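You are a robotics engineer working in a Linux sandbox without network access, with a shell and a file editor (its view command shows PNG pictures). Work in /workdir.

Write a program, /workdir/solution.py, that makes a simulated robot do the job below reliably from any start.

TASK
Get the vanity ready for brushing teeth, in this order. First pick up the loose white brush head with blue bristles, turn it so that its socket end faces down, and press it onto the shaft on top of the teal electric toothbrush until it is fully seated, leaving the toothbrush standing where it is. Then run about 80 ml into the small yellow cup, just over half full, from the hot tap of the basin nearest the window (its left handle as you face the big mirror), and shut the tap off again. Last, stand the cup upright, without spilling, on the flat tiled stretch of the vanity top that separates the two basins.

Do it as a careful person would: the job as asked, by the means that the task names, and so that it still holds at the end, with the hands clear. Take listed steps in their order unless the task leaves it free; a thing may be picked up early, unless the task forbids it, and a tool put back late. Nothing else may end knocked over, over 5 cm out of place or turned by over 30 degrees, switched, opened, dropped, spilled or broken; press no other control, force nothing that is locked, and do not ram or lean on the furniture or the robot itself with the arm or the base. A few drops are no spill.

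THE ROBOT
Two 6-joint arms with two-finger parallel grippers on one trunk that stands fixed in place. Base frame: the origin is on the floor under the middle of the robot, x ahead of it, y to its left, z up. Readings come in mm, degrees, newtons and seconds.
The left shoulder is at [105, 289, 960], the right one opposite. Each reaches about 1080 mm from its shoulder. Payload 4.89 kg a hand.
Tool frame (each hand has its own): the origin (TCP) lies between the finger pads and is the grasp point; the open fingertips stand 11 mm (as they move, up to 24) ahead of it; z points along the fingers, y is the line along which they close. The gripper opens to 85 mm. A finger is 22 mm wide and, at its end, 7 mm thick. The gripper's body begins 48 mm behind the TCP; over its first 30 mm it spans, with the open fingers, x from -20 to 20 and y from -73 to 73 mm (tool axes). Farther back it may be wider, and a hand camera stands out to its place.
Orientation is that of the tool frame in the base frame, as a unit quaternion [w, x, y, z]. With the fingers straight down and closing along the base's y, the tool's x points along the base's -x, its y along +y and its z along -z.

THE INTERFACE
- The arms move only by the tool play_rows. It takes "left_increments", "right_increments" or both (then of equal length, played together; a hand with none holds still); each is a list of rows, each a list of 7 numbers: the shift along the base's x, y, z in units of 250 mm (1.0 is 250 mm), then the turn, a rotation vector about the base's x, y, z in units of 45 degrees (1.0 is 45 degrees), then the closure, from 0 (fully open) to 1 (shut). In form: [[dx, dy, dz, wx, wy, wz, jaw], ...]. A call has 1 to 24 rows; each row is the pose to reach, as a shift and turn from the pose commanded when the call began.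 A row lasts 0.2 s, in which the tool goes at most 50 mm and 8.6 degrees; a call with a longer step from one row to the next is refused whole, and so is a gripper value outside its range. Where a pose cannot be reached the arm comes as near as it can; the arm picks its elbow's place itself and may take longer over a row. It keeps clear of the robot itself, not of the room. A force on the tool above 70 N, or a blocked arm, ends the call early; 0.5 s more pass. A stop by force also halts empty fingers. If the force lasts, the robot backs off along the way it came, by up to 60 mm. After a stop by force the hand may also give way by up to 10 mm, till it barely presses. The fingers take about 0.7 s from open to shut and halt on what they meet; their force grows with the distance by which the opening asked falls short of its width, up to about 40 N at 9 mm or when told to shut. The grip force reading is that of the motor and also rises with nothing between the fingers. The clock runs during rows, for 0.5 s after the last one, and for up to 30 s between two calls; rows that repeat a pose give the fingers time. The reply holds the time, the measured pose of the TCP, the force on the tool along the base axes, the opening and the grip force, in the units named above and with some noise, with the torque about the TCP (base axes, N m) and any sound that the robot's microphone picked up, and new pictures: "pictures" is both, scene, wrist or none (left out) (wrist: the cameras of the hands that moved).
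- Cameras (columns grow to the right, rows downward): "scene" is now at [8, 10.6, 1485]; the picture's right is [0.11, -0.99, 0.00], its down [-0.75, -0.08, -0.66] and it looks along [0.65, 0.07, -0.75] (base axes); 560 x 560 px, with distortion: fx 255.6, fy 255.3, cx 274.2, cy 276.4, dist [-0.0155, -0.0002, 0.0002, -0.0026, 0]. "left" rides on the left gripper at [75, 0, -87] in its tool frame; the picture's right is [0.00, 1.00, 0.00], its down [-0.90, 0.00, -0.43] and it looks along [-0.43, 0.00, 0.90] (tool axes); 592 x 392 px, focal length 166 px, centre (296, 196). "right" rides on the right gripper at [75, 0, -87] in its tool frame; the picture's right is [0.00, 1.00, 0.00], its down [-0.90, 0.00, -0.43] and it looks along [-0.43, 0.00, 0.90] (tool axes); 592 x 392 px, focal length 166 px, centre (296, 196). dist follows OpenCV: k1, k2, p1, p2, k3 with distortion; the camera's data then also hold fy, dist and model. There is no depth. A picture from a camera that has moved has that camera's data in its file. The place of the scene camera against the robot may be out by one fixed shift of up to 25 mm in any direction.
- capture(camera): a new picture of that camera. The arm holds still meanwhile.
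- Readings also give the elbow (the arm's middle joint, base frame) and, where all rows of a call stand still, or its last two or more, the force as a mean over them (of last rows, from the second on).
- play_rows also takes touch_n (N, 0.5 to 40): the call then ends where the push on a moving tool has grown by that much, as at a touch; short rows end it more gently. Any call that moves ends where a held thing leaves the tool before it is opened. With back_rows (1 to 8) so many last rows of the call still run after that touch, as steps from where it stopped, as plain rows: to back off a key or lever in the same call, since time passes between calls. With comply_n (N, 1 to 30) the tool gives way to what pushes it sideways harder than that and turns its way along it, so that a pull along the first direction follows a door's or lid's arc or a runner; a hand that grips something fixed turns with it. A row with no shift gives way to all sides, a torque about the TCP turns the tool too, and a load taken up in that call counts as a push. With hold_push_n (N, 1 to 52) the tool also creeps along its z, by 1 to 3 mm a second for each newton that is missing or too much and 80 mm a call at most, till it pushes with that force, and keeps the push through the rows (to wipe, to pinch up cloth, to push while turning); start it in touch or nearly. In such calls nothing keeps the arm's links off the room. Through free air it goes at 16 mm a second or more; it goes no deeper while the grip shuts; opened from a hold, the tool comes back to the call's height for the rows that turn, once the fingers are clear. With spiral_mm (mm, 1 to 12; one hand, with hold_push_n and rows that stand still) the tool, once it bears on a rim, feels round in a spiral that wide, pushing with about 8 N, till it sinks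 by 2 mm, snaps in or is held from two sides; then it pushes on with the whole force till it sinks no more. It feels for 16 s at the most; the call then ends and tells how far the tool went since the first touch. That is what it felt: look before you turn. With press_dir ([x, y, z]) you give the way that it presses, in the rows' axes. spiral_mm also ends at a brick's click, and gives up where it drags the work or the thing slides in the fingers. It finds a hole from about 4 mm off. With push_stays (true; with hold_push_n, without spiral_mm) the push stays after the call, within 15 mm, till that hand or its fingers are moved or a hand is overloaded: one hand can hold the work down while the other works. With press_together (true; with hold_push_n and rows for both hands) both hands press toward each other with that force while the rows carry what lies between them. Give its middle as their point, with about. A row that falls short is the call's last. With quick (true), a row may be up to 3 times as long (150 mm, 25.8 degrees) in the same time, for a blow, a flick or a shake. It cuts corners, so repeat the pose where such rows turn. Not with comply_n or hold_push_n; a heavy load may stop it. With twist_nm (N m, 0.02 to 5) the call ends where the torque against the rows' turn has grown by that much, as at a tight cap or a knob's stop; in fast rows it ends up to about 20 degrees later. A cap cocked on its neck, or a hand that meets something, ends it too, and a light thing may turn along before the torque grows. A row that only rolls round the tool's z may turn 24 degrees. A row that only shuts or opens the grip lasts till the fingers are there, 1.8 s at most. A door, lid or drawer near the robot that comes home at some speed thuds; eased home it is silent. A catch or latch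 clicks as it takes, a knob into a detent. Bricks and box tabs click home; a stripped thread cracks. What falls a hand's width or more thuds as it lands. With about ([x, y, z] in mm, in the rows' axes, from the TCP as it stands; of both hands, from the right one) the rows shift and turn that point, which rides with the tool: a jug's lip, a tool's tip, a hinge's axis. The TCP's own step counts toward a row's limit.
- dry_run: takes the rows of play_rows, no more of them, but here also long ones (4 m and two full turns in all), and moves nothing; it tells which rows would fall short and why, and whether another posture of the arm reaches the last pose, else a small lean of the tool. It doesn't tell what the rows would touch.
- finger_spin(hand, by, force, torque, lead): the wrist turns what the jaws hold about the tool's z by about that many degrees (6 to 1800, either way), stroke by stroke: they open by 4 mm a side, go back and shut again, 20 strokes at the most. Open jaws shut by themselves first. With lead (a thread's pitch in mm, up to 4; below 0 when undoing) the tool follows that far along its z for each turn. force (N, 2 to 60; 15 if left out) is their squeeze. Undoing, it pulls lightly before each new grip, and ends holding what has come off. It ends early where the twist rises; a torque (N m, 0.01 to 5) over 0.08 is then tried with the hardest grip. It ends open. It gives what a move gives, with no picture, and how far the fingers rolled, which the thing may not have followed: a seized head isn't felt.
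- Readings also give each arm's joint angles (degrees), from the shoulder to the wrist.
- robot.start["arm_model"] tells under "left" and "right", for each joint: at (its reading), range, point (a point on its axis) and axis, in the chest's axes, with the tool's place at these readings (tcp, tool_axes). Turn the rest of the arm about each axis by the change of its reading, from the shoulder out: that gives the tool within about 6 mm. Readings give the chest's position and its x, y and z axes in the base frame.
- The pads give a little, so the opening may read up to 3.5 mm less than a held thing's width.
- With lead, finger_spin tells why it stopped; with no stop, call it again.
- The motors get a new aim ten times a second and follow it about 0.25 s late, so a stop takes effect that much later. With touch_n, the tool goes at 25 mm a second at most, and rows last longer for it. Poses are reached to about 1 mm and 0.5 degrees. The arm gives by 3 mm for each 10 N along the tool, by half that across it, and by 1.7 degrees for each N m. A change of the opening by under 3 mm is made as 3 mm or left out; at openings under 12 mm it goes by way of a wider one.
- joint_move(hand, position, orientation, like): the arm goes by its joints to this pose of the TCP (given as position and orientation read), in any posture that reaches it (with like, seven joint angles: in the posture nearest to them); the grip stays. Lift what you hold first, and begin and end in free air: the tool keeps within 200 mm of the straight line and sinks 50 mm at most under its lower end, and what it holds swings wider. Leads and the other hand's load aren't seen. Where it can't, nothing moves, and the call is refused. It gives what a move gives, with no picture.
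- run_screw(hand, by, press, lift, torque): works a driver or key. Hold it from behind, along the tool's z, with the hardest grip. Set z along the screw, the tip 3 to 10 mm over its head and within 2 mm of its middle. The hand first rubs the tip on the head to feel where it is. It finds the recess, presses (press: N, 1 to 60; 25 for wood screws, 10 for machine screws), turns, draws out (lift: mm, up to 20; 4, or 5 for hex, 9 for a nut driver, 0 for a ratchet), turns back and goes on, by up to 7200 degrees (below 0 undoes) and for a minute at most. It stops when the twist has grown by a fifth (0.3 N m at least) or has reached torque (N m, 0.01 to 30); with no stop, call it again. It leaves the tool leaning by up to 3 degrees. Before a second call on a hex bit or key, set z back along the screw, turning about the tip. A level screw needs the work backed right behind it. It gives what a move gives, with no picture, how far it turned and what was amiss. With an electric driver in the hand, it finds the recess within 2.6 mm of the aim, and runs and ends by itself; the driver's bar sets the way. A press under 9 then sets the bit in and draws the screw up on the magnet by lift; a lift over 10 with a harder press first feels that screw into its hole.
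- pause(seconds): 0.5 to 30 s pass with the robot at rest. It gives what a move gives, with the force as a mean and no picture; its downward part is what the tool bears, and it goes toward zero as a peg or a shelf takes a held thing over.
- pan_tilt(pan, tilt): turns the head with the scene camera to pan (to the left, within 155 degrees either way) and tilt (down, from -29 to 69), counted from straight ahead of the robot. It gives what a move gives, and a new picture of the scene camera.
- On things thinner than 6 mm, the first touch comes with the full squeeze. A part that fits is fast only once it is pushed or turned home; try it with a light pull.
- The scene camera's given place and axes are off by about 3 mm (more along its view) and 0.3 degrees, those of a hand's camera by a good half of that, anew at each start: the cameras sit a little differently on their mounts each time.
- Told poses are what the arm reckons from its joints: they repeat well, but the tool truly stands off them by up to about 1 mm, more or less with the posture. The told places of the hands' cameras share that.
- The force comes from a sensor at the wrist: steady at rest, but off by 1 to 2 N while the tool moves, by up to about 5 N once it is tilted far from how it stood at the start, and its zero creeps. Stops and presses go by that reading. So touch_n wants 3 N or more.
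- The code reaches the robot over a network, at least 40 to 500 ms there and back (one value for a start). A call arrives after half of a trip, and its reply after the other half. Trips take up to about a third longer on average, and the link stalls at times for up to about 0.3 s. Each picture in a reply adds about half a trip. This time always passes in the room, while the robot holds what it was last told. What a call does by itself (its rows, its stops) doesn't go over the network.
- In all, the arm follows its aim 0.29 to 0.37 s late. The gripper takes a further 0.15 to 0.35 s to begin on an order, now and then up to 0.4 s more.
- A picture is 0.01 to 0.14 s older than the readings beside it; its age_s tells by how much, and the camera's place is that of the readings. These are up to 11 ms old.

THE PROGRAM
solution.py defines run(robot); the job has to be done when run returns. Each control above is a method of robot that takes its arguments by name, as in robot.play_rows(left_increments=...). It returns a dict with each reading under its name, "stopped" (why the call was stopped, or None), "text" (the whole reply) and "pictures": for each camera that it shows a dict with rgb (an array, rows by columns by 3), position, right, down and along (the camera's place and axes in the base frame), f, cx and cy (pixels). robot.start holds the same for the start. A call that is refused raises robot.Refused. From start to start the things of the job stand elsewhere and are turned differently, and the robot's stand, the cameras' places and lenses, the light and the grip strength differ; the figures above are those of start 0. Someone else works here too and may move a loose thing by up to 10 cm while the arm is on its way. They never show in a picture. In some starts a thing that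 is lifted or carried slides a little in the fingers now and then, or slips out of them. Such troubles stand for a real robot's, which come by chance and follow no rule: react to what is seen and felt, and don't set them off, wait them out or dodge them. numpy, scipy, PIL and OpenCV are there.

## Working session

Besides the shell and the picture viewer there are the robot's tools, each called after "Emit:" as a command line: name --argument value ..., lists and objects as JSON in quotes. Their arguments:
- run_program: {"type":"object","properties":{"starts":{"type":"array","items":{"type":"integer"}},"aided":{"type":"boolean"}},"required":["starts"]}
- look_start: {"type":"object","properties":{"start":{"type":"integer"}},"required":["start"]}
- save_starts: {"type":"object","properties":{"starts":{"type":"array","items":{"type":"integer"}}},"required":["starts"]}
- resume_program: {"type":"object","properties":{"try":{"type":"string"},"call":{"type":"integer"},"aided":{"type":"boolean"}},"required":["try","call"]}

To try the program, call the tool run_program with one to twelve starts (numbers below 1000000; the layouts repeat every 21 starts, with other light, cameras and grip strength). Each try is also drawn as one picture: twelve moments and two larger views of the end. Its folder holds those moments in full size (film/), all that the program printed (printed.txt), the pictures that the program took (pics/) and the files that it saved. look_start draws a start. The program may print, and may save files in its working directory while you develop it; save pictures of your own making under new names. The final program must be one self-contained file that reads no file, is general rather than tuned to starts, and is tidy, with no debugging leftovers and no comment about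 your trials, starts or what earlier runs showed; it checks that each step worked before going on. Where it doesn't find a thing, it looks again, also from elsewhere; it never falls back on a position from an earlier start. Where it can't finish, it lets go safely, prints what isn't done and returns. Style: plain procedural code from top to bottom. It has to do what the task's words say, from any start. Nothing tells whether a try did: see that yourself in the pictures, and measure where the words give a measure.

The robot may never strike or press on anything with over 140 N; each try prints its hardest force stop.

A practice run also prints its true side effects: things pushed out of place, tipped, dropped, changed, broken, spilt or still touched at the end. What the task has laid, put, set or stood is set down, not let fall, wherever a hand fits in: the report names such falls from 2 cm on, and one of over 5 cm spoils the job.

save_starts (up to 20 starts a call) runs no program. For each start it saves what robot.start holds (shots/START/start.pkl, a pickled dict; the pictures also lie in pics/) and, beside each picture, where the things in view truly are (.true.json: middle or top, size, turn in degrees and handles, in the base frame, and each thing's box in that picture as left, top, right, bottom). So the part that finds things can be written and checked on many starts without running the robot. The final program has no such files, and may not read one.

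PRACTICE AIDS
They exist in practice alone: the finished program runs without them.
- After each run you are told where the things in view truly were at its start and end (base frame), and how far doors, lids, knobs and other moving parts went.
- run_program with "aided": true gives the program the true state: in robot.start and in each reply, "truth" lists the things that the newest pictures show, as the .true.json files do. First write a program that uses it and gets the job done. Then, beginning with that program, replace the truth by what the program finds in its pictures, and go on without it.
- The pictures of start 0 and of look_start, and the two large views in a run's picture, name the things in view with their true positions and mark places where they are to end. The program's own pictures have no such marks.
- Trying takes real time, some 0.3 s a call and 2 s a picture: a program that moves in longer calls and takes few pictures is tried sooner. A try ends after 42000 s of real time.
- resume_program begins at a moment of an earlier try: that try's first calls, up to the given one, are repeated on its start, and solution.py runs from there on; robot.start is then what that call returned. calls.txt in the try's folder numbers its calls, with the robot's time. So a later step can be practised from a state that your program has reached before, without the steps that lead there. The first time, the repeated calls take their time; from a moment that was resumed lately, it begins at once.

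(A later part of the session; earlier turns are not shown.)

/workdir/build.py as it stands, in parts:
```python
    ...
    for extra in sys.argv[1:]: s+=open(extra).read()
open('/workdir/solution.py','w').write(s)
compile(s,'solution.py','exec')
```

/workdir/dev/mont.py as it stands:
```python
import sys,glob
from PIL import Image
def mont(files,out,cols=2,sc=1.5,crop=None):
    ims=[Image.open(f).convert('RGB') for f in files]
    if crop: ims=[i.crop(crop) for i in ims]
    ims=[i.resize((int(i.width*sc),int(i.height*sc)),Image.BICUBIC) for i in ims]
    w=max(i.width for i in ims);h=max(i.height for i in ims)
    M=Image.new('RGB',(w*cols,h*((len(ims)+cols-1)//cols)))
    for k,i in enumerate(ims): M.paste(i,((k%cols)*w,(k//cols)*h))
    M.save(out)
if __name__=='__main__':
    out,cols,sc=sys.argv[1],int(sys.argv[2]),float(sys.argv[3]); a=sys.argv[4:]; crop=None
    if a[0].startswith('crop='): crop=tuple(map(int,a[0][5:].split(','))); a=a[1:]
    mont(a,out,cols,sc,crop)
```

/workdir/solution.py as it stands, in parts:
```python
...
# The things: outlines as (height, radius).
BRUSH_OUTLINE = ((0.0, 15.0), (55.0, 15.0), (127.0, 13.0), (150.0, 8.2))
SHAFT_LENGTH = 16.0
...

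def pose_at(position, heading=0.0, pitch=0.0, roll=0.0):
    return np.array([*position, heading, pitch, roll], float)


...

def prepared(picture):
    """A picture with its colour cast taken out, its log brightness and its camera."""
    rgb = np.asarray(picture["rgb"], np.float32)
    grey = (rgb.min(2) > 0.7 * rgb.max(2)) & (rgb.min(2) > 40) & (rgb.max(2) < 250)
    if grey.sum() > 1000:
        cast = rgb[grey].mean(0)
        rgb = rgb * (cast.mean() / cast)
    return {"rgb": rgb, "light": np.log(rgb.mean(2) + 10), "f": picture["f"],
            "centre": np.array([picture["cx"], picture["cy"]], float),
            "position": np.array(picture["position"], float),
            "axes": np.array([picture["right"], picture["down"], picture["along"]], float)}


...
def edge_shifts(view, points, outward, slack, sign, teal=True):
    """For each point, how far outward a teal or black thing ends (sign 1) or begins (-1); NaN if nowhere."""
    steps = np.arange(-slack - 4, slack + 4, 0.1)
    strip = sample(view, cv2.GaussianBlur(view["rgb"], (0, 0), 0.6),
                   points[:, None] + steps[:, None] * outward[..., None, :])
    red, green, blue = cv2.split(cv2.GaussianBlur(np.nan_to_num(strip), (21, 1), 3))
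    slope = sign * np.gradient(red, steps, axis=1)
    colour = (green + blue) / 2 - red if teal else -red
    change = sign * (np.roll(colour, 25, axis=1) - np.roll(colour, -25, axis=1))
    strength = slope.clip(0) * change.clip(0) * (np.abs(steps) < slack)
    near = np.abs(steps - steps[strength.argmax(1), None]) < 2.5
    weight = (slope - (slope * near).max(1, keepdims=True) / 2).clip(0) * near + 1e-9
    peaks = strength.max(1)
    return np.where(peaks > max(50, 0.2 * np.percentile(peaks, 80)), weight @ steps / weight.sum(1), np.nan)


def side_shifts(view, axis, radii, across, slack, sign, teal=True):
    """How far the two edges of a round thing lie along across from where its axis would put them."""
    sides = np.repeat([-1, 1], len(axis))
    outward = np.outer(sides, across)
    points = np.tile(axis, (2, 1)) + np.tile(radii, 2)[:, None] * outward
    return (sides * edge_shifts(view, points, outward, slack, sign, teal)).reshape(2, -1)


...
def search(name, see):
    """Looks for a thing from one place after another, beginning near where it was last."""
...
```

```bash
cd /workdir && sed -n 361,700p src/d_steps.py
```

```text
        places = (waiting_place(foot, sight), showing_place(foot, sight), tip, tip - 20 * UP)
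        poses = [holding_head(place, headings[0]) for place in places]
        return min(clearance("left", poses + [backed_off(poses[-1], 60)], 14.0, None, "brush", watcher),
                   clearance("right", [watcher], 0.0, other_pose=poses[1]))

    yaw = world["vanity"][2]
    options = [(yaw + heading, yaw + heading + apart) for apart in (90, 105, 75)
               for heading in (-45, -55, -35, -65, -25, -75, -15, -5)]
    headings = roomiest(options, gap_of, 15.0)
    if headings is None:
        raise Trouble("there is no room for the hands at the toothbrush")
    return headings


def watch_brush():
    """Sets the right camera on the toothbrush. Gives the holding hand's heading and the line of sight."""
    for _ in range(4):
        foot = world["brush"]
        heading, watch = plan_fitting(foot)
        if clearance("right", [watch_pose(foot, watch)], 0.0) < 10:
            travel("left", holding_head(waiting_place(foot, direction(watch)), heading))
        travel("right", watch_pose(foot, watch), 0.0)
        view = look("right")
        if "brush" not in view["found"]:
            search_with_right_hand()
        elif np.linalg.norm(world["brush"] - foot) < 15:
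            return heading, sight_line(view, world["brush"])[0]
    raise Trouble("the toothbrush does not stay in one place")


def sight_socket(foot, heading, sight):
    """Shows the held head to the right camera, sets the socket's place right and gives the toothbrush's."""
    ahead, guesses = direction(heading), [12, -24]
    travel("left", holding_head(waiting_place(foot, sight), heading))
    view = look("right")
    aside = brush_aside(view, foot, np.arange(25.0, 100.0))
    if aside is None:
        raise Trouble("the toothbrush is no longer where it was")
    sight, across = sight_line(view, foot)
    foot = foot + aside * across
    for _ in range(9):
        move("left", holding_head(showing_place(foot, sight), heading), step=15)
        seen = head_before_brush(look("right"), socket_place())
        log('   sight', round(aside, 2), seen)  # DEBUG
        if seen is None and not guesses:
            break
        shift, lean, rise = seen or (guesses.pop(0), 0.0, None)
        state["socket"] += (ahead * shift / (ahead @ across) + (rise or 0.0) * UP) @ measured("left")[1]
        if rise is None or abs(rise) > 4:
            continue
        if abs(lean) > 2.5:
            state["upright"] += lean / (ahead @ across)
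        elif abs((socket_place() - foot) @ across) < 1.2:
            return foot
    raise Trouble("the head does not show before the toothbrush")


def sight_shaft(foot, heading, sight):
    """Carries the head over the shaft, and sets the toothbrush's place right by the holding hand's camera."""
    raise_over_shaft(15)
    move("left", holding_head([*foot[:2], SHAFT_TIP + 8], heading), step=15)
    view = look()
    aside = brush_aside(view, foot, np.arange(110.0, 146.0))
    log('   holder', aside, foot, state['socket'], state['upright'])  # DEBUG
    if aside is None:
        raise Trouble("the toothbrush is no longer where it was")
    return foot + sight * aside / (sight @ sight_line(view, foot)[1])


def borne():
    return state["reply"]["left_force"][2]


def press_down(force, most_travel):
    """Goes down in small steps till the force is reached or the head has snapped home; tells whether so."""
    for _ in range(int(most_travel / 2.5)):
        seated = state["seated"]
        move("left", shifted(pose_of("left"), -2.5 * UP))
        log('   push', measured('left')[0][2], state['reply']['left_force'], [l for l in state['reply']['text'].split('\n') if 'heard' in l])  # DEBUG
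        state["seated"] = seated or "snap" in state["reply"]["text"]
        if seated or borne() > force:
            return True
    return state["seated"]


def ease_off():
    move("left", at_height(pose_of("left"), measured("left")[0][2]), step=5)


def push_on(foot, heading):
    """Lowers the socket over the shaft, feeling round the aim while it meets the rim, and pushes it down."""
    ring = [direction(heading + angle) for angle in (0, 180, 90, -90, 45, -135, 135, -45)]
    for offset in [0 * UP] + [radius * way for radius in (1.3, 2.5) for way in ring]:
        raise_over_shaft(5)
        steer(state["socket"], foot + offset)
        free = borne()
        if not move("left", shifted(pose_of("left"), -20 * UP), step=1.5, touch=3.5):
            break
        met = socket_place()[2]
        log('   poke', offset, socket_place() - foot - (SHAFT_TIP - TOP) * UP, free, state['reply']['left_force'])  # DEBUG
        press_down(free + 13, 13)
        log('   sank', met - socket_place()[2])  # DEBUG
        if state["seated"] or socket_place()[2] < met - 3:
            if not state["seated"]:
                press_down(free + 34, 20)
            ease_off()
            return
    raise Trouble("the socket did not find the shaft")


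def press_from_above(foot, heading):
    """Presses the head that sits on the shaft home with the side of the shut fingers."""
    side = np.array([11.0, 0.0, 6.0])
    home = pose_placing(side, [*foot[:2], SEATED_TOP], heading, 80)
    over = shifted(home, 25 * UP)
    travel("left", backed_off(over, 50), 0.0)
    move("left", over, step=15)
    steer(side, foot)
    free = borne()
    state["head_on"] = move("left", shifted(pose_of("left"), -32 * UP), step=2, touch=4)
    log('   top at', pose_of('left')[2] - home[2], measured('left')[0][2] - home[2])  # DEBUG
    if state["head_on"]:
        press_down(free + 50, 40)
        ease_off()
        log('   proud', pose_of('left')[2] - home[2])  # DEBUG
    move("left", over, step=8)
    move("left", backed_off(over, 60), step=20)
    if not state["seated"]:
        raise Trouble("the head does not go home" if state["head_on"] else "the head is not on the shaft")


def fit_head():
    if holds("cup"):
        rest_cup()
    if holds("head") and state["hold"] not in FITTING_HOLDS:
        rest_head()
    if "brush" not in world:
        search("brush", see_brush)
    if not holds("head") and not state["head_on"]:
        pick_head()
    heading, sight = watch_brush()
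    foot = world["brush"]
    if holds("head"):
        state["head_on"] = False
        foot = sight_shaft(sight_socket(foot, heading, sight), heading, sight)
        state["head_on"] = True
        push_on(foot, heading)
        let_go(45.0)
        move("left", backed_off(pose_of("left"), 60), step=15)
    if not state["seated"]:
        press_from_above(foot, heading)
    if "brush" not in look("right")["found"]:
        raise Trouble("the toothbrush is not seen standing")
    travel("right", right_rest(), FULL_OPENING)


def search_with_right_hand():
    """Finds the toothbrush again while the left hand is full."""
    for y, heading in ((-560, 30), (-620, 0), (-480, 60)):
        pose = vanity_pose([-100, y, 1270], heading, 20)
        if clearance("right", [pose], FULL_OPENING) > 10:
            travel("right", pose, FULL_OPENING)
            if "brush" in look("right")["found"]:
                return
    raise Trouble("the toothbrush was not found")


# ---------------------------------------------------------------- the tap

def lever_grasp(angle):
    grip = np.r_[HOT_PIVOT, LEVER_Z + 5] + turn(UP, angle) @ [-2.0, 45.0, 0.0]
    return vanity_pose(grip, angle, 20, 90)


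def read_lever():
    """How far the hot lever stands open. While it is untouched, the look sets the vanity's frame right."""
    for place in FAUCET_LOOKS:
        travel("left", vanity_pose(place, 0, 20), FULL_OPENING)
        view = look()
        if "lever_zero" not in world:
            frame = see_faucet(view)
            if frame is None:
                continue
            world["vanity"] = frame
        angle = see_lever(view)
        if angle is not None:
            state["lever"] = angle - world.setdefault("lever_zero", np.clip(angle, -3, 3))
            return state["lever"]
    raise Trouble("the hot lever was not found")


def turn_lever(start, goal):
    """Turns the hot lever, allowing for how far it has lagged behind the hand. Gives its new angle."""
    def aloft(angle, back, up):
        return shifted(lever_grasp(angle), up * UP - back * direction(world["vanity"][2]))

    start, goal = start + state["lever_lag"], goal + state["lever_lag"]
    travel("left", aloft(start, 40, 120), 60.0)
    move("left", aloft(start, 15, 45))
    move("left", lever_grasp(start), step=12)
    set_fingers(34.0)
    log('   lever grip', start, goal, width(), state['reply']['left_force'])  # DEBUG
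    if not 35 < width() < 46:
        raise Trouble("the fingers did not close on the hot lever")
    state.update(tap_open=True, lever=None)
    play("left", [lever_grasp(angle) for angle in np.linspace(start, goal, 2 + int(abs(goal - start) / 3))[1:]])
    log('   turned', state['reply']['left_force'], state['reply']['left_moment'])  # DEBUG
    set_fingers(60.0)
    move("left", aloft(goal, 15, 45), step=20)
    move("left", aloft(goal, 50, 130))
    angle = read_lever()
    state["lever_lag"] = np.clip(goal - angle, -8, 8)
    return angle


def open_tap():
    angle = read_lever() if state["lever"] is None else state["lever"]
    for _ in range(4):
        if -2.5 < angle - state["trickle"] < 3.5:
            return
        angle = turn_lever(angle, state["trickle"])
    raise Trouble("the hot tap does not open as far as it should")


def shut_tap():
    angle = read_lever()
    for _ in range(3):
        angle = turn_lever(angle, -4.0)
        if angle < 2:
            state.update(tap_open=False, flow=None)
            return
    raise Trouble("the hot tap does not shut")


# ---------------------------------------------------------------- the water

def clock():
    return state["reply"]["time"]


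def weigh_stream(amount):
    """Waits with the cup in the stream while it can't have gained over so many ml. Gives the flow in ml a second."""
    began, times, weights = clock() - 0.6, [], []
    while holds("cup"):
        wait(1.0)
        times.append(clock() - began)
        weights.append(-state["reply"]["left_mean force"][2] * 1000 / 9.81)
        flow = np.polyfit(times, weights, 1)[0] if len(times) > 3 else None
        log('   t', round(times[-1], 1), round(weights[-1], 1), flow)  # DEBUG
        if flow is not None and ((flow + CREEP) * (times[-1] + 1) > amount or times[-1] > 14 and flow < CREEP):
            return flow
    raise Trouble("the cup has slipped from the hand")


def catch_water():
    """Holds the cup in the stream, at last in short dips, till it is full enough. Gives what it holds."""
    under = vanity_pose([STREAM_X, SPOUT_Y, 940], 0, CUP_SLANT)
    beside = vanity_pose([STREAM_X - 50, SPOUT_Y, 940], 0, CUP_SLANT)
    travel("left", beside)
    if state["flow"] is None:
        state["flow"] = 8.0
        if water_in_cup(look()) is None:
            move("left", under, step=15)
            state["flow"] = weigh_stream(66)
            move("left", beside, step=15)
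    for _ in range(16):
        wait(1.0)
        volume = water_in_cup(look())
        log('volume', volume, 'flow', state['flow'])  # DEBUG
        if state["flow"] < CREEP or (volume or 0) > WANTED_ML - 3:
            break
        seconds = (11 if volume is None else min(0.8 * (WANTED_ML - volume), 15)) / state["flow"]
        stay = [under] * int(np.clip((seconds - 0.5) / 0.2, 0, 16))
        play("left", between(beside, under, 13) + stay + between(under, beside, 13))
    return volume or 0.0


def fill_cup():
    open_tap()
    pick_cup()
    state["filled"] = catch_water() > WANTED_ML - 10
    stand_cup(PARKING_PLACES)
    if not state["filled"]:
        state.update(trickle=state["trickle"] + 4, flow=None)
        raise Trouble("too little water comes into the cup")


def serve_cup():
    """Fills the cup, shuts the tap and stands the cup on the stretch, going on from wherever things are."""
    if holds("cup"):
        rest_cup()
    ready_cup()
    if not state["filled"]:
        fill_cup()
    if state["tap_open"]:
        shut_tap()
    pick_cup()
    volume = water_in_cup(look()) or 0.0
    log('volume in hand', volume)  # DEBUG
    state["filled"] = volume > WANTED_ML - 14
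    stand_cup(GOAL_PLACES if state["filled"] else PARKING_PLACES)
    if not state["filled"]:
        raise Trouble("the cup has lost its water")
    print("The cup holds about %.0f ml." % volume)


# ---------------------------------------------------------------- the job

def leave_off():
    """Sets down what the hand holds, shuts the tap and draws both hands clear."""
    if holds("cup"):
        rest_cup()
    if holds("head"):
        rest_head()
    if state["tap_open"]:
        shut_tap()
    travel("right", right_rest(), FULL_OPENING)
    travel("left", vanity_pose(*STRETCH_LOOKS[0]), FULL_OPENING)


def run(robot):
    begin(robot)
    placed = False
    try:
        survey_vanity()
        persist(fit_head)
        persist(serve_cup, 12)
        placed = True
    except (Trouble, robot.Refused) as trouble:
        print("Stopped:", trouble)
    try:
        if "vanity" in world:
            persist(leave_off, 4)
    except (Trouble, robot.Refused) as trouble:
        print("The hands are not clear:", trouble)
    steps = {"fitting the brush head": state["seated"], "filling the cup": state["filled"],
             "shutting the tap": not state["tap_open"], "standing the cup between the basins": placed}
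    undone = [step for step, done in steps.items() if not done]
    print("Not done: " + ", ".join(undone) + "." if undone else "Done.")
```

```bash
cd /workdir && ls runs | tail -20 && cat dev/dbg.sh && cat runs/032_start129/printed.txt && bash dev/dbg.sh 032 129 | cut -c1-220 | head -150
```

```text
027_start18
027_start19
027_start20
027_start5
028_start15
029_start106
030_start106
031_start106
032_start126
032_start129
032_start130
032_start131
032_start132
032_start133
032_start135
032_start136
032_start137
032_start139
032_start140
032_start15
#!/bin/bash
# usage: dbg.sh run start [pattern]
grep -E "${3:-.}" /workdir/runs/$1_start$2/debug.txt | grep -v "steer\|room\|  teal\|  yellow" | sed 's/np.float64//g; s/stopped in row.*asked; the commanded pose[^[]*//' | sed -E 's/([0-9]\.[0-9]{2})[0-9]+/\1/g' | cut -c1-170
Trouble: the toothbrush is no longer where it was
Trouble: stopped in row 9 (left hand): the held thing left the tool; the commanded pose is now the measured one
The cup holds about 79 ml.
Done.
6.7 vanity [713.9 520.7   0. ] 0.65 []
14.9 fingers [(0.99), (0.87), None]
14.9 clutter [119  12   1]
19.9 head [577.  190.6  -1.7] 0.97 65 -9 0.4
19.9 head [452.8 264.8  45.6] 0.69 64 -11 -0.42
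19.9 head [509.  354.3 178.9] 0.83 63 -12 -0.61
19.9    head hold [577.  190.6  -1.7] (42, 0, -15)
24.1 head [578.4 190.6  -1.2] 0.98 64 -9 0.38
24.1 head [ 567.5  381.9 -184.9] 0.77 64 14 -0.64
24.1 head [ 813.7  464.4 -131.2] 0.32 68 7 0.26
24.1 head [695.2 321.6  57.2] 0.52 72 -14 0.25
24.1 head [662.9 357.   -6.9] 0.45 66 6 -0.27
24.1 head [656.9 358.3  -7.7] 0.4 65 -3 -0.72
24.1 head [ 822.9  480.2 -127.6] 0.29 68 6 0.28
24.1 head [625.3 359.1  -4.3] 0.76 65 -6 -0.61
24.1 head [552.7 290.7 175.7] 0.52 63 0 -0.91
27.6 head [579.2 190.7  -0.5] 1.0 64 -10 0.37
27.6 head [549.  291.3 173. ] 0.55 65 -1 -0.95
27.6 head [454.9 123.  -90.9] 0.38 61 -10 0.28
27.6 head [554.1 292.2 176.6] 0.54 63 -3 -0.96
27.6 head [656.  340.    4.1] 0.43 64 2 -0.79
27.6 head [648.4 342.9  -5.8] 0.5 66 5 -0.63
34.0 stop left [627.3 190.2 938.2] [0.5, 0.2, 1.9]
34.0    touched -0.82 -0.82
39.8    grip head 14.1 36.5
45.5    way 480 22 605 [20. 20.] 1115.0
52.5    brush edges [1.3 0.4] 0.12 0
55.0    head edges [ 0 18] [(-2.1)]
55.0    sight 0.82 ((-2.11), (-0.02), (-0.14))
56.7    head edges [17 18] [(-0.52), (-0.14)]
56.7    sight 0.82 ((-0.29), (-0.20), (-0.46))
61.3    brush edges [5.4 5.4] 0.09 26
61.3    holder None [489.7 214.4 913. ] [41.5 -0.  29.4] 75.0
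65.3    way 7 6 129 [20. 20.] 1161.0
67.8    brush edges [1.  0.5] 0.2 0
70.3    head edges [18 18] [(-0.7), (0.11)]
70.3    sight 0.81 ((-0.29), (0.07), (0.46))
74.7    brush edges [4.8 4.9] 0.06 13
74.7    holder 4.77 [489.2 214.2 913. ] [41.1 -0.  29. ] 75.0
90.4 stop left [ 477.   227.7 1126. ] [-1.2, 2.2, 1.2]
90.4    poke [0. 0. 0.] [-0.6 -0.2 -0.2] 0.2 [-1.2, 2.2, 1.2]
91.5    push 1125.9 [-1.5, 2.5, 6.8] []
92.6    push 1125.8 [-2.3, 2.9, 15.0] []
92.6    sank 0.01
97.8 stop left [ 477.6  226.6 1126.1] [-1.7, 2.3, 1.6]
97.8    poke [ 0.6 -1.2  0. ] [ 0.  -1.3 -0.1] 0.5 [-1.7, 2.3, 1.6]
99.0    push 1126.1 [-2.1, 2.6, 6.8] []
100.1    push 1126.0 [-2.9, 3.0, 15.2] []
100.1    sank -0.08
106.6 stop left [ 477.   228.9 1126.1] [-0.9, 2.3, 1.5]
106.6    poke [-0.6  1.2  0. ] [-0.6  1.  -0.1] 0.7 [-0.9, 2.3, 1.5]
107.7    push 1125.9 [-1.5, 2.5, 9.7] []
108.9    push 1126.0 [-2.2, 2.9, 15.5] []
108.9    sank -0.13
115.6 stop left [ 478.8  228.3 1121.7] [-1.4, 2.6, 0.4]
115.6    poke [1.2 0.6 0. ] [ 1.2  0.4 -4.5] 0.3 [-1.4, 2.6, 0.4]
116.8    push 1121.5 [-1.7, 2.8, 5.4] []
117.9    push 1120.7 [-1.7, 2.6, 9.4] []
119.0    push 1116.9 [-1.6, 2.4, 6.2] []
120.2    push 1116.0 [-2.0, 3.1, 12.0] []
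121.3    push 1115.2 [-2.8, 3.2, 16.9] []
121.3    sank 6.24
122.5    push 1114.3 [-3.0, 3.0, 22.7] []
123.6    push 1110.7 [-2.5, 2.9, 16.8] ['heard: snap']
124.7    push 1109.6 [-3.2, 2.6, 22.2] []
134.9    way 34 19 394 [20. 20.] 1173.0
139.6    cup fit 1 [714.5  81.9 983.2 168.7   2.5   0. ] 0.97 [(0.94)]
143.1    cup fit 1 [ 711.7   81.8  985.5 -131.1    2.2    0. ] 0.97 [(0.88)]
146.3    cup fit 1 [708.7  82.4 986.1  49.6   0.9   0. ] 0.97 [(0.88)]
149.7    cup fit 1 [711.4  83.7 986.7 142.3   1.9   0. ] 0.97 [(0.91)]
149.7    cup fit 3 [712.2  82.5 984.1 174.1   1.5   0. ] 0.96 [(0.84)]
155.5 faucet [711.9 516.2] 0.75
155.5 lever 0.0 0.64
165.1    lever grip 0.0 10.0 39.7 [0.0, -0.5, 1.0]
166.8    turned [3.6, -1.5, -0.5] [0.25, -0.46, -0.2]
177.0 lever 8.5 0.68
182.1    cup again [-0.6  4.8] 0.96
184.2    cup again [-0.   0.4] 0.96
191.2    grip cup 64.3 36.2
192.7    way 232 24 636 [20. 12.] 1024.0
195.6 stop left stopped in row 9 (left hand): the held thing left the tool; the commanded pose is now the measured one [ 725.9  243.8 1025.5] [0.0, 0.2, -0.2]
203.9    cup fit 1 [753.5  56.5 955.5 126.4  79.9   0. ] 0.96 [(0.92)]
208.0    cup fit 1 [754.4  44.3 952.6 129.8  85.6   0. ] 0.97 [(0.91)]
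212.3    cup fit 1 [755.6  49.4 946.8 129.8  86.3   0. ] 0.96 [(0.91)]
215.9    cup fit 1 [755.4  52.2 947.9 128.2  88.    0. ] 0.97 [(0.90)]
215.9    cup fit 3 [757.3  49.2 945.7 128.7  84.3   0. ] 0.95 [(0.84)]
215.9    cup hold [757.3  49.2 945.7 128.7  84.3   0. ] -84.30
224.6    cup again [6.6 0.9] 0.96
226.6    cup again [0.2 0.1] 0.96
233.7    grip cup 61.1 36.4
235.2    way 31 29 615 [20. 20.] 970.0
259.7 stop left [742.9  54.3 943.2] [0.9, 0.3, 0.7]
259.7    set down 0.62
269.4    cup fit 1 [736.9  77.3 954.2 -89.2  87.    0. ] 0.97 [(0.93)]
274.0    cup fit 1 [737.8  72.8 945.3 -89.3  86.5   0. ] 0.96 [(0.90)]
278.6    cup fit 1 [737.   73.  946.3 -93.3  89.    0. ] 0.96 [(0.85)]
282.1    cup fit 1 [736.1  76.1 950.9 -87.6  81.4   0. ] 0.97 [(0.92)]
282.1    cup fit 3 [739.8  74.4 942.7 -91.   87.3   0. ] 0.94 [(0.82)]
282.1    cup hold [739.8  74.4 942.7 -91.   87.3   0. ] -42.25
289.9    cup again [2.2 7.1] 0.91
292.0    cup again [-0.6 -1.1] 0.98
298.9    grip cup 60.8 37.3
300.6    way 39 31 748 [20. 20.] 1006.0
311.1 stop left [742.9  75.6 988. ] [1.4, 2.0, 1.6]
311.1    set down 5.10
321.3    cup fit 1 [736.7  70.3 982.2 146.  162.    0. ] 0.98 [(0.97)]
324.6    cup fit 1 [ 736.8   69.6  985.4 -121.9    1.5    0. ] 0.98 [(0.88)]
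328.4    cup fit 1 [733.4  70.1 987.  149.3   0.8   0. ] 0.97 [(0.91)]
331.9    cup fit 1 [745.8  59.1 960.4 128.5 118.5   0. ] 0.91 [(0.88)]
331.9    cup fit 3 [737.2  69.8 984.1 126.9   1.1   0. ] 0.96 [(0.83)]
338.4    cup again [-1.9  3.5] 0.96
340.5    cup again [ 0.6 -0. ] 0.96
347.5    grip cup 65.6 36.9
349.0    way 205 25 653 [20. 12.] 1036.0
355.3    cup in hand [-0.1  0.2  2.4] [0.  0.4] 0.98
355.3    wall 38.5 [81 79 78 80 79 78 76 73 71 68 67 66 66 67 68 71]
359.4    t 2.4 26.5 None
361.3    t 4.3 35.7 None
363.1    t 6.1 44.9 None
364.9    t 7.9 53.0 4.84
366.7    t 9.7 63.2 4.98
370.3    cup in hand [0.4 0.2 2.1] [0.2 0.8] 0.98
370.3    wall 39.5 [79 76 76 77 77 74 74 70 68 66 66 67 67 68 69 71]
370.3 volume None flow 4.98
376.9    cup in hand [-1.1  0.1  1.9] [ 0.5 -0.6] 0.98
376.9    wall 36.75 [ 2  1  5 33 72 74 75 74 71 73 72 71 67 69 67 67]
376.9    level 40.01
376.9 volume 68.00 flow 4.98
383.2    cup in hand [-0.8  0.2  2.1] [ 0.4 -0.2] 0.98
383.2    wall 37.5 [ 1  3  3  2  2  3 11 52 70 72 69 66 68 67 67 67]
383.2    level 44.09
383.2 volume 77.42 flow 4.98
383.2    way 191 18 468 [12. 20.] 1024.0
391.3 stop left [891.2 283.6 983.3] [0.2, -0.2, 0.3]
391.3    set down 0.38
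397.1    cup again [ 0.8 -1. ] 0.96
400.0 lever 9.0 0.73
410.8    lever grip 10.5 -2.5 39.7 [1.8, -0.3, 3.2]
412.8    turned [-2.6, 0.3, 3.2] [-0.31, -0.21, 0.86]
422.9 lever -1.0 0.64
428.0    cup again [-2.2  2. ] 0.96
431.0    cup again [-0.   0.3] 0.96
439.0    grip cup 64.3 36.8
440.6    cup in hand [-1.8  0.4  1.7] [-0.1  0.1] 0.98
440.6    wall 37.25 [60 43 27 23 23 22 24 31 64 77 80 77 79 78 77 77]
440.6    level 44.71
440.6 volume in hand 78.90
440.6    way 9 9 160 [20. 20.] 998.0
446.4 stop left [862.2 135.9 983.3] [0.1, -0.3, -0.4]
446.4    set down 0.38
```

```bash
cd /workdir && ls runs/032_start129/pics | head -40; grep -n "capture" runs/032_start129/calls.txt | head -20; for r in 024 027 032; do for d in runs/${r}_start*; do echo -n "$d: "; grep -B1 "holder" $d/debug.txt | grep "brush edges" | sed 's/np.float64//g' | tr '\n' ' '; echo; done; done
```

```text
000_left.json
000_left.png
000_right.json
000_right.png
000_scene.json
000_scene.png
005_left.json
005_left.png
008_left.json
008_left.png
010_left.json
010_left.png
011_right.json
011_right.png
015_left.json
015_left.png
018_left.json
018_left.png
021_left.json
021_left.png
032_right.json
032_right.png
035_right.json
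035_right.png
037_right.json
037_right.png
039_right.json
039_right.png
043_left.json
043_left.png
047_right.json
047_right.png
049_right.json
049_right.png
051_right.json
051_right.png
055_left.json
055_left.png
105_right.json
105_right.png
4:4 7.1 s capture
6:6 12.8 s capture
8:8 15.2 s capture
9:9 15.8 s capture
12:12 20.2 s capture
15:15 24.5 s capture
17:17 27.9 s capture
25:25 45.8 s capture
27:27 52.8 s capture
29:29 55.3 s capture
31:31 57.0 s capture
34:34 61.6 s capture
37:37 65.6 s capture
39:39 68.1 s capture
41:41 70.6 s capture
44:44 75.1 s capture
85:85 131.0 s capture
88:88 139.9 s capture
90:90 143.3 s capture
92:92 146.7 s capture
runs/024_start13: 108.2    brush edges [-2.  -1.7] 0.07 0 
runs/024_start17: 60.6    brush edges [3.9 3.4] 0.25 3 
runs/024_start3: 57.7    brush edges [2.4 2.8] 0.54 10 
runs/024_start4: 46.5    brush edges [7.5 6.4] 0.1 1 
runs/024_start6: 53.6    brush edges [4.6 5.4] 0.08 8 
runs/024_start7: 89.7    brush edges [0.4 0.7] 0.09 0 
runs/027_start100: 48.9    brush edges [-0.7 -0. ] 0.17 0 
runs/027_start101: 48.6    brush edges [2.1 1.9] 0.13 0 
runs/027_start106: 48.2    brush edges [2.2 1.6] 1.01 0 
runs/027_start107: 58.2    brush edges [-4.  -3.7] 0.11 0 
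runs/027_start113: 68.3    brush edges [-1.3 -1.8] 0.05 14 
runs/027_start12: 60.0    brush edges [1.5 1.3] 0.1 0 
runs/027_start14: 57.5    brush edges [-0.7 -1. ] 0.12 4 
runs/027_start15: 
runs/027_start18: 68.3    brush edges [2.8 2.7] 0.18 0 
runs/027_start19: 60.9    brush edges [-0.2 -0.6] 0.06 0 
runs/027_start20: 57.6    brush edges [0.7 0.6] 0.06 0 
runs/027_start5: 77.5    brush edges [3.7 3.4] 0.42 0 
runs/032_start126: 54.4    brush edges [1.6 1.1] 0.06 0 
runs/032_start129: 61.3    brush edges [5.4 5.4] 0.09 26 74.7    brush edges [4.8 4.9] 0.06 13 
runs/032_start130: 45.9    brush edges [9.7 9.1] 0.08 0 
runs/032_start131: 50.4    brush edges [4.1 4.4] 0.32 2 
runs/032_start132: 55.5    brush edges [4.  3.8] 0.07 2 
runs/032_start133: 57.5    brush edges [2.8 3.1] 1.27 0 
runs/032_start135: 55.2    brush edges [1.7 2.3] 0.07 5 
runs/032_start136: 58.8    brush edges [-5.8 -5.4] 0.85 1 
runs/032_start137: 52.6    brush edges [-0.1 -0.2] 0.1 0 
runs/032_start139: 57.3    brush edges [2.6 2.7] 0.1 0 
runs/032_start140: 58.5    brush edges [1.1 0.9] 2.43 18 
runs/032_start15: 52.9    brush edges [5.1 5.1] 0.07 0 
```

```bash
cd /workdir && python dev/mont.py /tmp/a.png 2 2 crop=150,100,450,392 runs/032_start129/pics/043_left.png runs/032_start129/pics/055_left.png; bash dev/dbg.sh 032 140 "brush edges|holder|poke|sank|sight"; ls runs/032_start140/pics | tr '\n' ' '
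```

```text
50.3    brush edges [1.2 0.2] 1.5 0
52.7    sight 0.76 ((3.42), (-1.41), (0.07))
54.2    sight 0.76 ((-0.08), (0.30), (-0.40))
58.5    brush edges [1.1 0.9] 2.43 18
58.5    holder 0.90 [703.4 192.5 913. ] [39.7 -0.  34.9] 75.0
74.5    poke [0. 0. 0.] [-0.6 -0.1 -6.1] -0.2 [1.8, -1.0, -1.5]
80.0    sank 6.21
000_left.json 000_left.png 000_right.json 000_right.png 000_scene.json 000_scene.png 005_left.json 005_left.png 008_left.json 008_left.png 010_left.json 010_left.png 011_right.json 011_right.png 015_left.json 015_left.png 018_left.json 018_left.png 021_left.json 021_left.png 033_right.json 033_right.png 036_right.json 036_right.png 038_right.json 038_right.png 040_right.json 040_right.png 044_left.json 044_left.png 073_right.json 073_right.png 077_left.json 077_left.png 080_left.json 080_left.png 082_left.json 082_left.png 085_left.json 085_left.png 088_left.json 088_left.png 100_left.json 100_left.png 105_left.json 105_left.png 107_left.json 107_left.png 113_left.json 113_left.png 116_left.json 116_left.png 118_left.json 118_left.png 120_left.json 120_left.png 124_left.json 124_left.png 126_left.json 126_left.png 135_left.json 135_left.png 146_left.json 146_left.png 150_left.json 150_left.png 153_left.json 153_left.png 160_left.json 160_left.png 162_left.json 162_left.png 174_left.json 174_left.png 177_left.json 177_left.png 179_left.json 179_left.png 185_left.json 185_left.png 192_left.json 192_left.png 194_left.json 194_left.png 196_left.json 196_left.png 198_left.json 198_left.png 202_left.json 202_left.png 204_left.json 204_left.png 209_left.json 209_left.png 216_left.json 216_left.png 
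```

View /tmp/a.png

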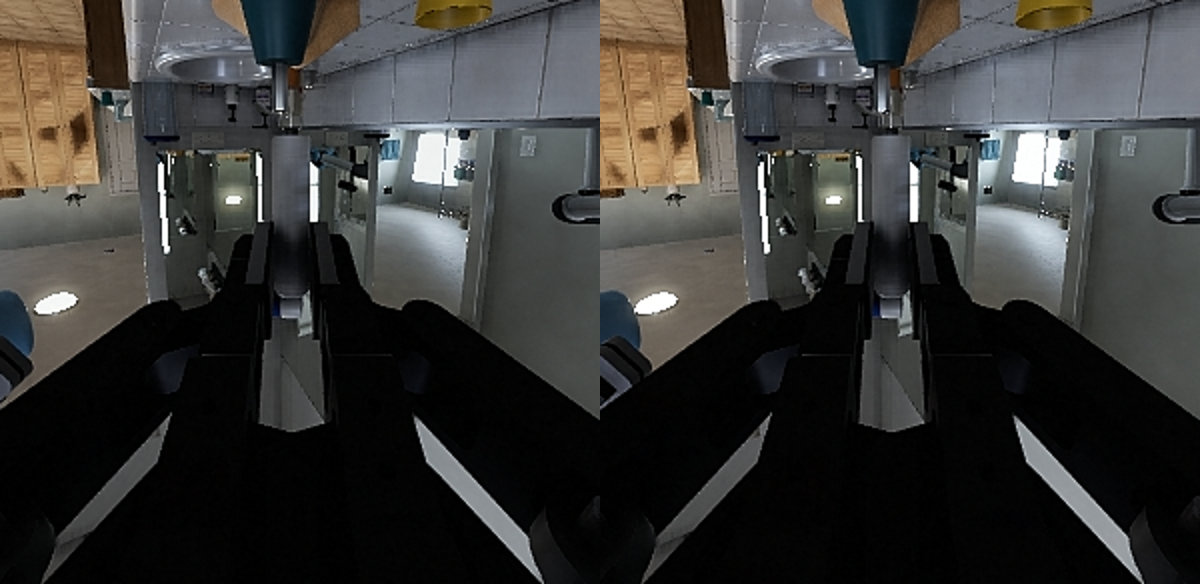

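```bash
cd /workdir && cat runs/032_start129/pics/043_left.json | head -c 600; echo; sed -n 25,36p runs/032_start129/calls.txt; cat > dev/t20.py <<'EOF'
import sys,re,glob,json,os
import numpy as np
from PIL import Image
src=open('/workdir/solution.py').read()
def load(th):
    s=src.replace("0.2 * np.percentile(peaks, 80)",th)
    g={}; exec(s,g); g['log']=lambda *a:None; return g
gs=[load(t) for t in ("0.2 * np.percentile(peaks, 80)","0.1 * np.percentile(peaks, 80)","0.05 * np.percentile(peaks, 80)","0")]
for d in sorted(glob.glob('runs/02[47]_start*')+glob.glob('runs/032_start*')):
    L=open(d+'/debug.txt').read().replace('np.float64','').splitlines()
    lefts=sorted(glob.glob(d+'/pics/*_left.png'))
    rights=[int(os.path.basename(p)[:3]) for p in sorted(glob.glob(d+'/pics/*_right.png'))]
    for l in L:
        if 'holder' in l:
            foot=np.array(re.search(r'\[([^\]]*)\]',l).group(1).split(),float)
            best=None
            for p in lefts:
                j=json.load(open(p[:-4]+'.json'))
                j=j.get('camera',j)
                pos=np.array(j['position'])
                if pos[2]<1120 and np.linalg.norm(pos[:2]-foot[:2])<190 and abs(j['along'][2])<0.4: best=(p,j);break
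            if not best: print(d,'none'); continue
            p,j=best
            j=dict(j); j['rgb']=np.array(Image.open(p).convert('RGB'))
            out=[]
            for g in gs:
                v=g['prepared'](j); h=np.arange(110.,146.)
                radii=np.interp(h,*np.transpose(g['BRUSH_OUTLINE']))
                sh=g['side_shifts'](v,foot+np.outer(h,g['UP']),radii,g['sight_line'](v,foot)[1],22,1)
                m=np.mean(sh,axis=0); al=np.abs(m[:,None]-m)<0.5
                a=g['agreed'](m,0.5)
                out.append('%s(%d)'%(None if a is None else round(a,2),al.sum(1).max()))
            print(d[5:],os.path.basename(p),*out)
EOF
python dev/t20.py
```

```text
{"position": [438.7, 324.7, 1084.6], "right": [0.9061, 0.4231, 0.0007], "down": [-0.0774, 0.1643, 0.9834], "along": [0.4159, -0.891, 0.1816], "f": 165.7, "cx": 296.0, "cy": 196.0, "age_s": 0.028}
25 45.8 s capture
26 52.5 s play_rows
27 52.8 s capture
28 55.0 s play_rows
29 55.3 s capture
30 56.7 s play_rows
31 57.0 s capture
32 59.2 s play_rows
33 61.3 s play_rows
34 61.6 s capture
35 64.0 s play_rows
36 65.3 s play_rows
024_start13 074_left.png -1.88(36) -1.88(36) -1.88(36) -1.88(36)
024_start17 042_left.png 5.31(32) 5.31(35) 5.31(35) 5.31(35)
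024_start3 044_left.png 1.36(25) 1.36(32) 1.36(32) 1.36(32)
024_start4 040_left.png 8.71(35) 8.71(36) 8.71(36) 8.71(36)
024_start6 041_left.png 4.34(27) 4.34(36) 4.34(36) 4.34(36)
024_start7 066_left.png -0.62(36) -0.62(36) -0.62(36) -0.62(36)
027_start100 040_left.png 0.38(36) 0.38(36) 0.38(36) 0.38(36)
027_start101 039_left.png 2.51(36) 2.51(36) 2.51(36) 2.51(36)
027_start106 039_left.png 2.8(34) 2.8(34) 2.8(34) 2.8(34)
027_start107 047_left.png -4.67(35) -4.67(35) -4.67(35) -4.67(35)
027_start113 052_left.png -0.43(22) -0.42(29) -0.4(33) -0.4(33)
027_start12 053_left.png 2.63(36) 2.63(36) 2.63(36) 2.63(36)
027_start14 048_left.png -0.71(32) -0.7(36) -0.7(36) -0.7(36)
027_start18 056_left.png 2.43(35) 2.43(35) 2.43(35) 2.43(35)
027_start19 051_left.png -0.91(36) -0.91(36) -0.91(36) -0.91(36)
027_start20 050_left.png -0.51(36) -0.51(36) -0.51(36) -0.51(36)
027_start5 063_left.png 2.52(31) 2.52(31) 2.52(31) 2.52(31)
032_start126 041_left.png 1.46(36) 1.46(36) 1.46(36) 1.46(36)
032_start129 043_left.png None(10) 4.27(30) 4.29(33) 4.29(33)
032_start129 043_left.png None(9) 3.73(30) 3.75(33) 3.75(33)
032_start130 039_left.png 8.78(36) 8.78(36) 8.78(36) 8.78(36)
032_start131 040_left.png 4.34(31) 4.35(33) 4.35(33) 4.35(33)
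032_start132 042_left.png 2.14(33) 2.13(36) 2.13(36) 2.13(36)
032_start133 043_left.png 1.49(35) 1.49(35) 1.49(35) 1.49(35)
032_start135 041_left.png 0.74(31) 0.73(36) 0.73(36) 0.73(36)
032_start136 043_left.png -4.65(24) -4.64(25) -4.64(25) -4.64(25)
032_start137 040_left.png 0.87(36) 0.87(36) 0.87(36) 0.87(36)
032_start139 041_left.png 3.65(36) 3.65(36) 3.65(36) 3.65(36)
032_start140 044_left.png 2.83(19) 2.84(33) 2.84(36) 2.84(36)
032_start15 042_left.png 4.69(36) 4.69(36) 4.69(36) 4.69(36)
```

```bash
cd /workdir && cat > dev/t21.py <<'EOF'
import sys,re,glob,json,os
import numpy as np
from PIL import Image
src=open('/workdir/solution.py').read()
def load(th):
    s=src.replace("0.2 * np.percentile(peaks, 80)",th)
    g={}; exec(s,g); g['log']=lambda *a:None; return g
gs=[load(t) for t in ("0.2 * np.percentile(peaks, 80)","0.05 * np.percentile(peaks, 80)","0")]
f=lambda s: 'None' if s is None else '(%.1f %.1f %s)'%(s[0],s[1],'None' if s[2] is None else '%.1f'%s[2])
for d in sorted(glob.glob('runs/02[47]_start*')+glob.glob('runs/032_start*')):
    L=open(d+'/debug.txt').read().replace('np.float64','').splitlines()
    H=[l for l in L if 'holder' in l]
    if not H: continue
    foot=np.array(re.search(r'\[([^\]]*)\]',H[0]).group(1).split(),float)
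    for p in sorted(glob.glob(d+'/pics/*_right.png'))[2:-1]:
        j=json.load(open(p[:-4]+'.json')); j['rgb']=np.array(Image.open(p).convert('RGB'))
        out=[];o2=[]
        for g in gs:
            v=g['prepared'](j); s=g['sight_line'](v,foot)[0]
            out.append(f(g['head_before_brush'](v,g['showing_place'](foot,s))))
            a=g['brush_aside'](v,foot,np.arange(25.,100.)); o2.append(None if a is None else round(float(a),2))
        print(d[5:],os.path.basename(p)[:3],*out,o2,'' if len(set(out))==1 else 'DIFF')
EOF
python dev/t21.py | grep -c . ; python dev/t21.py | awk '/DIFF/ || /None None None/' | cut -c1-150 | head -90
```

```text
103
024_start13 065 None None None [0.18, 0.18, 0.18] 
024_start13 068 None None None [-0.05, -0.05, -0.05] 
024_start17 034 None None None [-0.04, -0.04, -0.04] 
024_start3 038 None None None [0.01, 0.01, 0.01] 
024_start3 040 (-0.5 0.0 -2.1) (-0.5 0.1 -2.1) (-0.5 0.1 -2.1) [0.03, 0.03, 0.03] DIFF
024_start4 032 None None None [0.01, 0.01, 0.01] 
024_start4 034 (-1.7 -0.1 3.6) (-1.9 0.0 3.6) (-1.9 0.0 3.6) [10.57, 10.57, 10.57] DIFF
024_start6 033 None None None [-0.01, -0.01, -0.01] 
024_start6 035 (2.5 -0.3 -0.7) (2.5 -0.6 -0.7) (2.5 -0.6 -0.7) [-10.02, -10.02, -10.02] DIFF
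024_start7 057 None None None [0.34, 0.34, 0.34] 
024_start7 060 None None None [-0.03, -0.03, -0.03] 
024_start7 062 (-0.9 0.2 -1.6) (-0.9 0.3 -1.6) (-0.9 0.3 -1.6) [11.4, 11.39, 11.39] DIFF
027_start100 032 None None None [-0.05, -0.05, -0.05] 
027_start101 033 None None None [-0.01, -0.01, -0.01] 
027_start106 033 None None None [0.01, 0.01, 0.01] 
027_start107 034 None None None [0.02, 0.02, 0.02] 
027_start107 036 (1.4 -1.8 -6.8) (1.4 -1.6 -6.8) (1.4 -1.6 -6.8) [-11.19, -11.19, -11.19] DIFF
027_start113 046 None None None [0.02, 0.02, 0.02] 
027_start113 048 (0.1 1.7 0.4) (0.1 1.8 0.4) (0.1 1.8 0.4) [-0.01, -0.01, -0.01] DIFF
027_start12 047 None None None [-0.0, -0.0, -0.0] 
027_start12 049 (0.5 0.7 -3.0) (1.2 -0.3 -3.1) (1.2 -0.3 -3.1) [-11.37, -11.37, -11.37] DIFF
027_start14 035 None None None [0.3, 0.3, 0.3] 
027_start14 037 None None None [-2.13, -2.13, -2.13] 
027_start14 040 None None None [-0.09, -0.09, -0.09] 
027_start14 042 None None None [-0.02, -0.02, -0.02] 
027_start14 044 (1.3 -0.6 -3.4) (1.3 -0.4 -3.4) (1.3 -0.4 -3.4) [-11.54, -11.54, -11.54] DIFF
027_start18 048 None None None [-0.03, -0.03, -0.03] 
027_start18 050 (-2.1 0.8 -1.1) (-2.5 1.0 -1.1) (-2.5 1.0 -1.1) [10.33, 10.33, 10.33] DIFF
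027_start18 052 (-1.0 -0.1 -0.7) (-1.0 0.0 -0.7) (-1.0 0.0 -0.7) [11.23, 11.23, 11.23] DIFF
027_start19 043 None None None [-0.06, -0.06, -0.06] 
027_start19 045 (-2.6 -0.4 -2.4) (-3.1 -0.2 -2.4) (-3.1 -0.1 -2.4) [10.1, 10.1, 10.1] DIFF
027_start19 047 (-0.8 -0.2 -0.8) (-0.8 -0.1 -0.8) (-0.8 -0.1 -0.8) [11.6, 11.6, 11.6] DIFF
027_start20 042 None None None [-0.03, -0.03, -0.03] 
027_start20 044 (-1.6 1.9 -4.1) (-1.8 2.6 -4.1) (-1.8 2.6 -4.1) [10.88, 10.88, 10.88] DIFF
027_start20 046 (-0.2 0.5 -0.3) (-0.2 0.6 -0.3) (-0.2 0.6 -0.3) [None, None, None] DIFF
027_start5 035 None None None [-0.94, -0.94, -0.94] 
027_start5 037 None None None [0.48, 0.48, 0.48] 
027_start5 040 None None None [-0.84, -0.84, -0.84] 
027_start5 042 None None None [0.0, 0.0, 0.0] 
027_start5 044 None None None [-0.65, -0.65, -0.65] 
027_start5 047 None None None [0.26, 0.26, 0.26] 
027_start5 049 None None None [-1.07, -1.07, -1.07] 
027_start5 053 None None None [-0.03, -0.03, -0.03] 
027_start5 055 None None None [0.02, 0.02, 0.02] 
027_start5 059 (0.5 1.0 0.1) (0.5 1.2 0.1) (0.5 1.2 0.1) [0.33, 0.33, 0.33] DIFF
032_start126 032 None None None [0.05, 0.05, 0.05] 
032_start126 035 None None None [-0.03, -0.03, -0.03] 
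032_start129 032 None None None [-0.04, -0.04, -0.04] 
032_start129 035 None None None [0.03, 0.03, 0.03] 
032_start129 037 (-1.5 -0.0 0.5) (-1.6 0.7 0.5) (-1.6 0.7 0.5) [10.74, 10.74, 10.74] DIFF
032_start129 039 (-0.1 -0.2 -0.1) (-0.1 -0.1 -0.1) (-0.1 -0.1 -0.1) [0.06, 0.06, 0.06] DIFF
032_start129 047 None None None [0.06, 0.06, 0.06] 
032_start129 049 None None None [0.01, 0.01, 0.01] 
032_start130 030 None None None [0.07, 0.07, 0.07] 
032_start130 033 None None None [-0.04, -0.04, -0.04] 
032_start131 032 None None None [-0.26, -0.26, -0.26] 
032_start131 034 None None None [-0.06, -0.06, -0.06] 
032_start132 031 None None None [-0.21, -0.21, -0.21] 
032_start132 033 None None None [-0.05, -0.05, -0.05] 
032_start132 036 None None None [-0.01, -0.01, -0.01] 
032_start133 031 None None None [0.21, 0.21, 0.21] 
032_start133 034 None None None [0.01, 0.01, 0.01] 
032_start135 032 None None None [0.25, 0.25, 0.25] 
032_start135 035 None None None [0.02, 0.02, 0.02] 
032_start136 032 None None None [0.03, 0.03, 0.03] 
032_start136 035 None None None [0.02, 0.02, 0.02] 
032_start136 037 (2.9 -0.4 -8.4) (2.9 -0.6 -8.4) (2.9 -0.6 -8.4) [-10.31, -10.31, -10.31] DIFF
032_start137 031 None None None [-0.01, -0.01, -0.01] 
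032_start137 034 None None None [-0.01, -0.01, -0.01] 
032_start137 036 (0.9 -0.7 -4.3) (0.9 -0.6 -4.3) (0.9 -0.6 -4.3) [None, None, None] DIFF
032_start139 032 None None None [0.32, 0.32, 0.32] 
032_start139 035 None None None [-0.01, -0.01, -0.01] 
032_start139 037 (0.7 0.5 -0.1) (1.0 0.5 -0.2) (1.0 0.5 -0.2) [-11.39, -11.38, -11.38] DIFF
032_start140 033 None None None [0.02, 0.02, 0.02] 
032_start140 036 None None None [0.01, 0.01, 0.01] 
032_start140 038 (3.7 -1.4 -0.3) (3.7 -1.1 -0.3) (3.7 -1.1 -0.3) [-9.53, -9.51, -9.51] DIFF
032_start15 031 None None None [0.34, 0.34, 0.34] 
032_start15 034 None None None [0.0, 0.0, 0.0] 
032_start15 036 (2.5 1.6 0.9) (2.6 0.8 0.9) (2.6 0.8 0.9) [-9.98, -9.98, -9.98] DIFF
```

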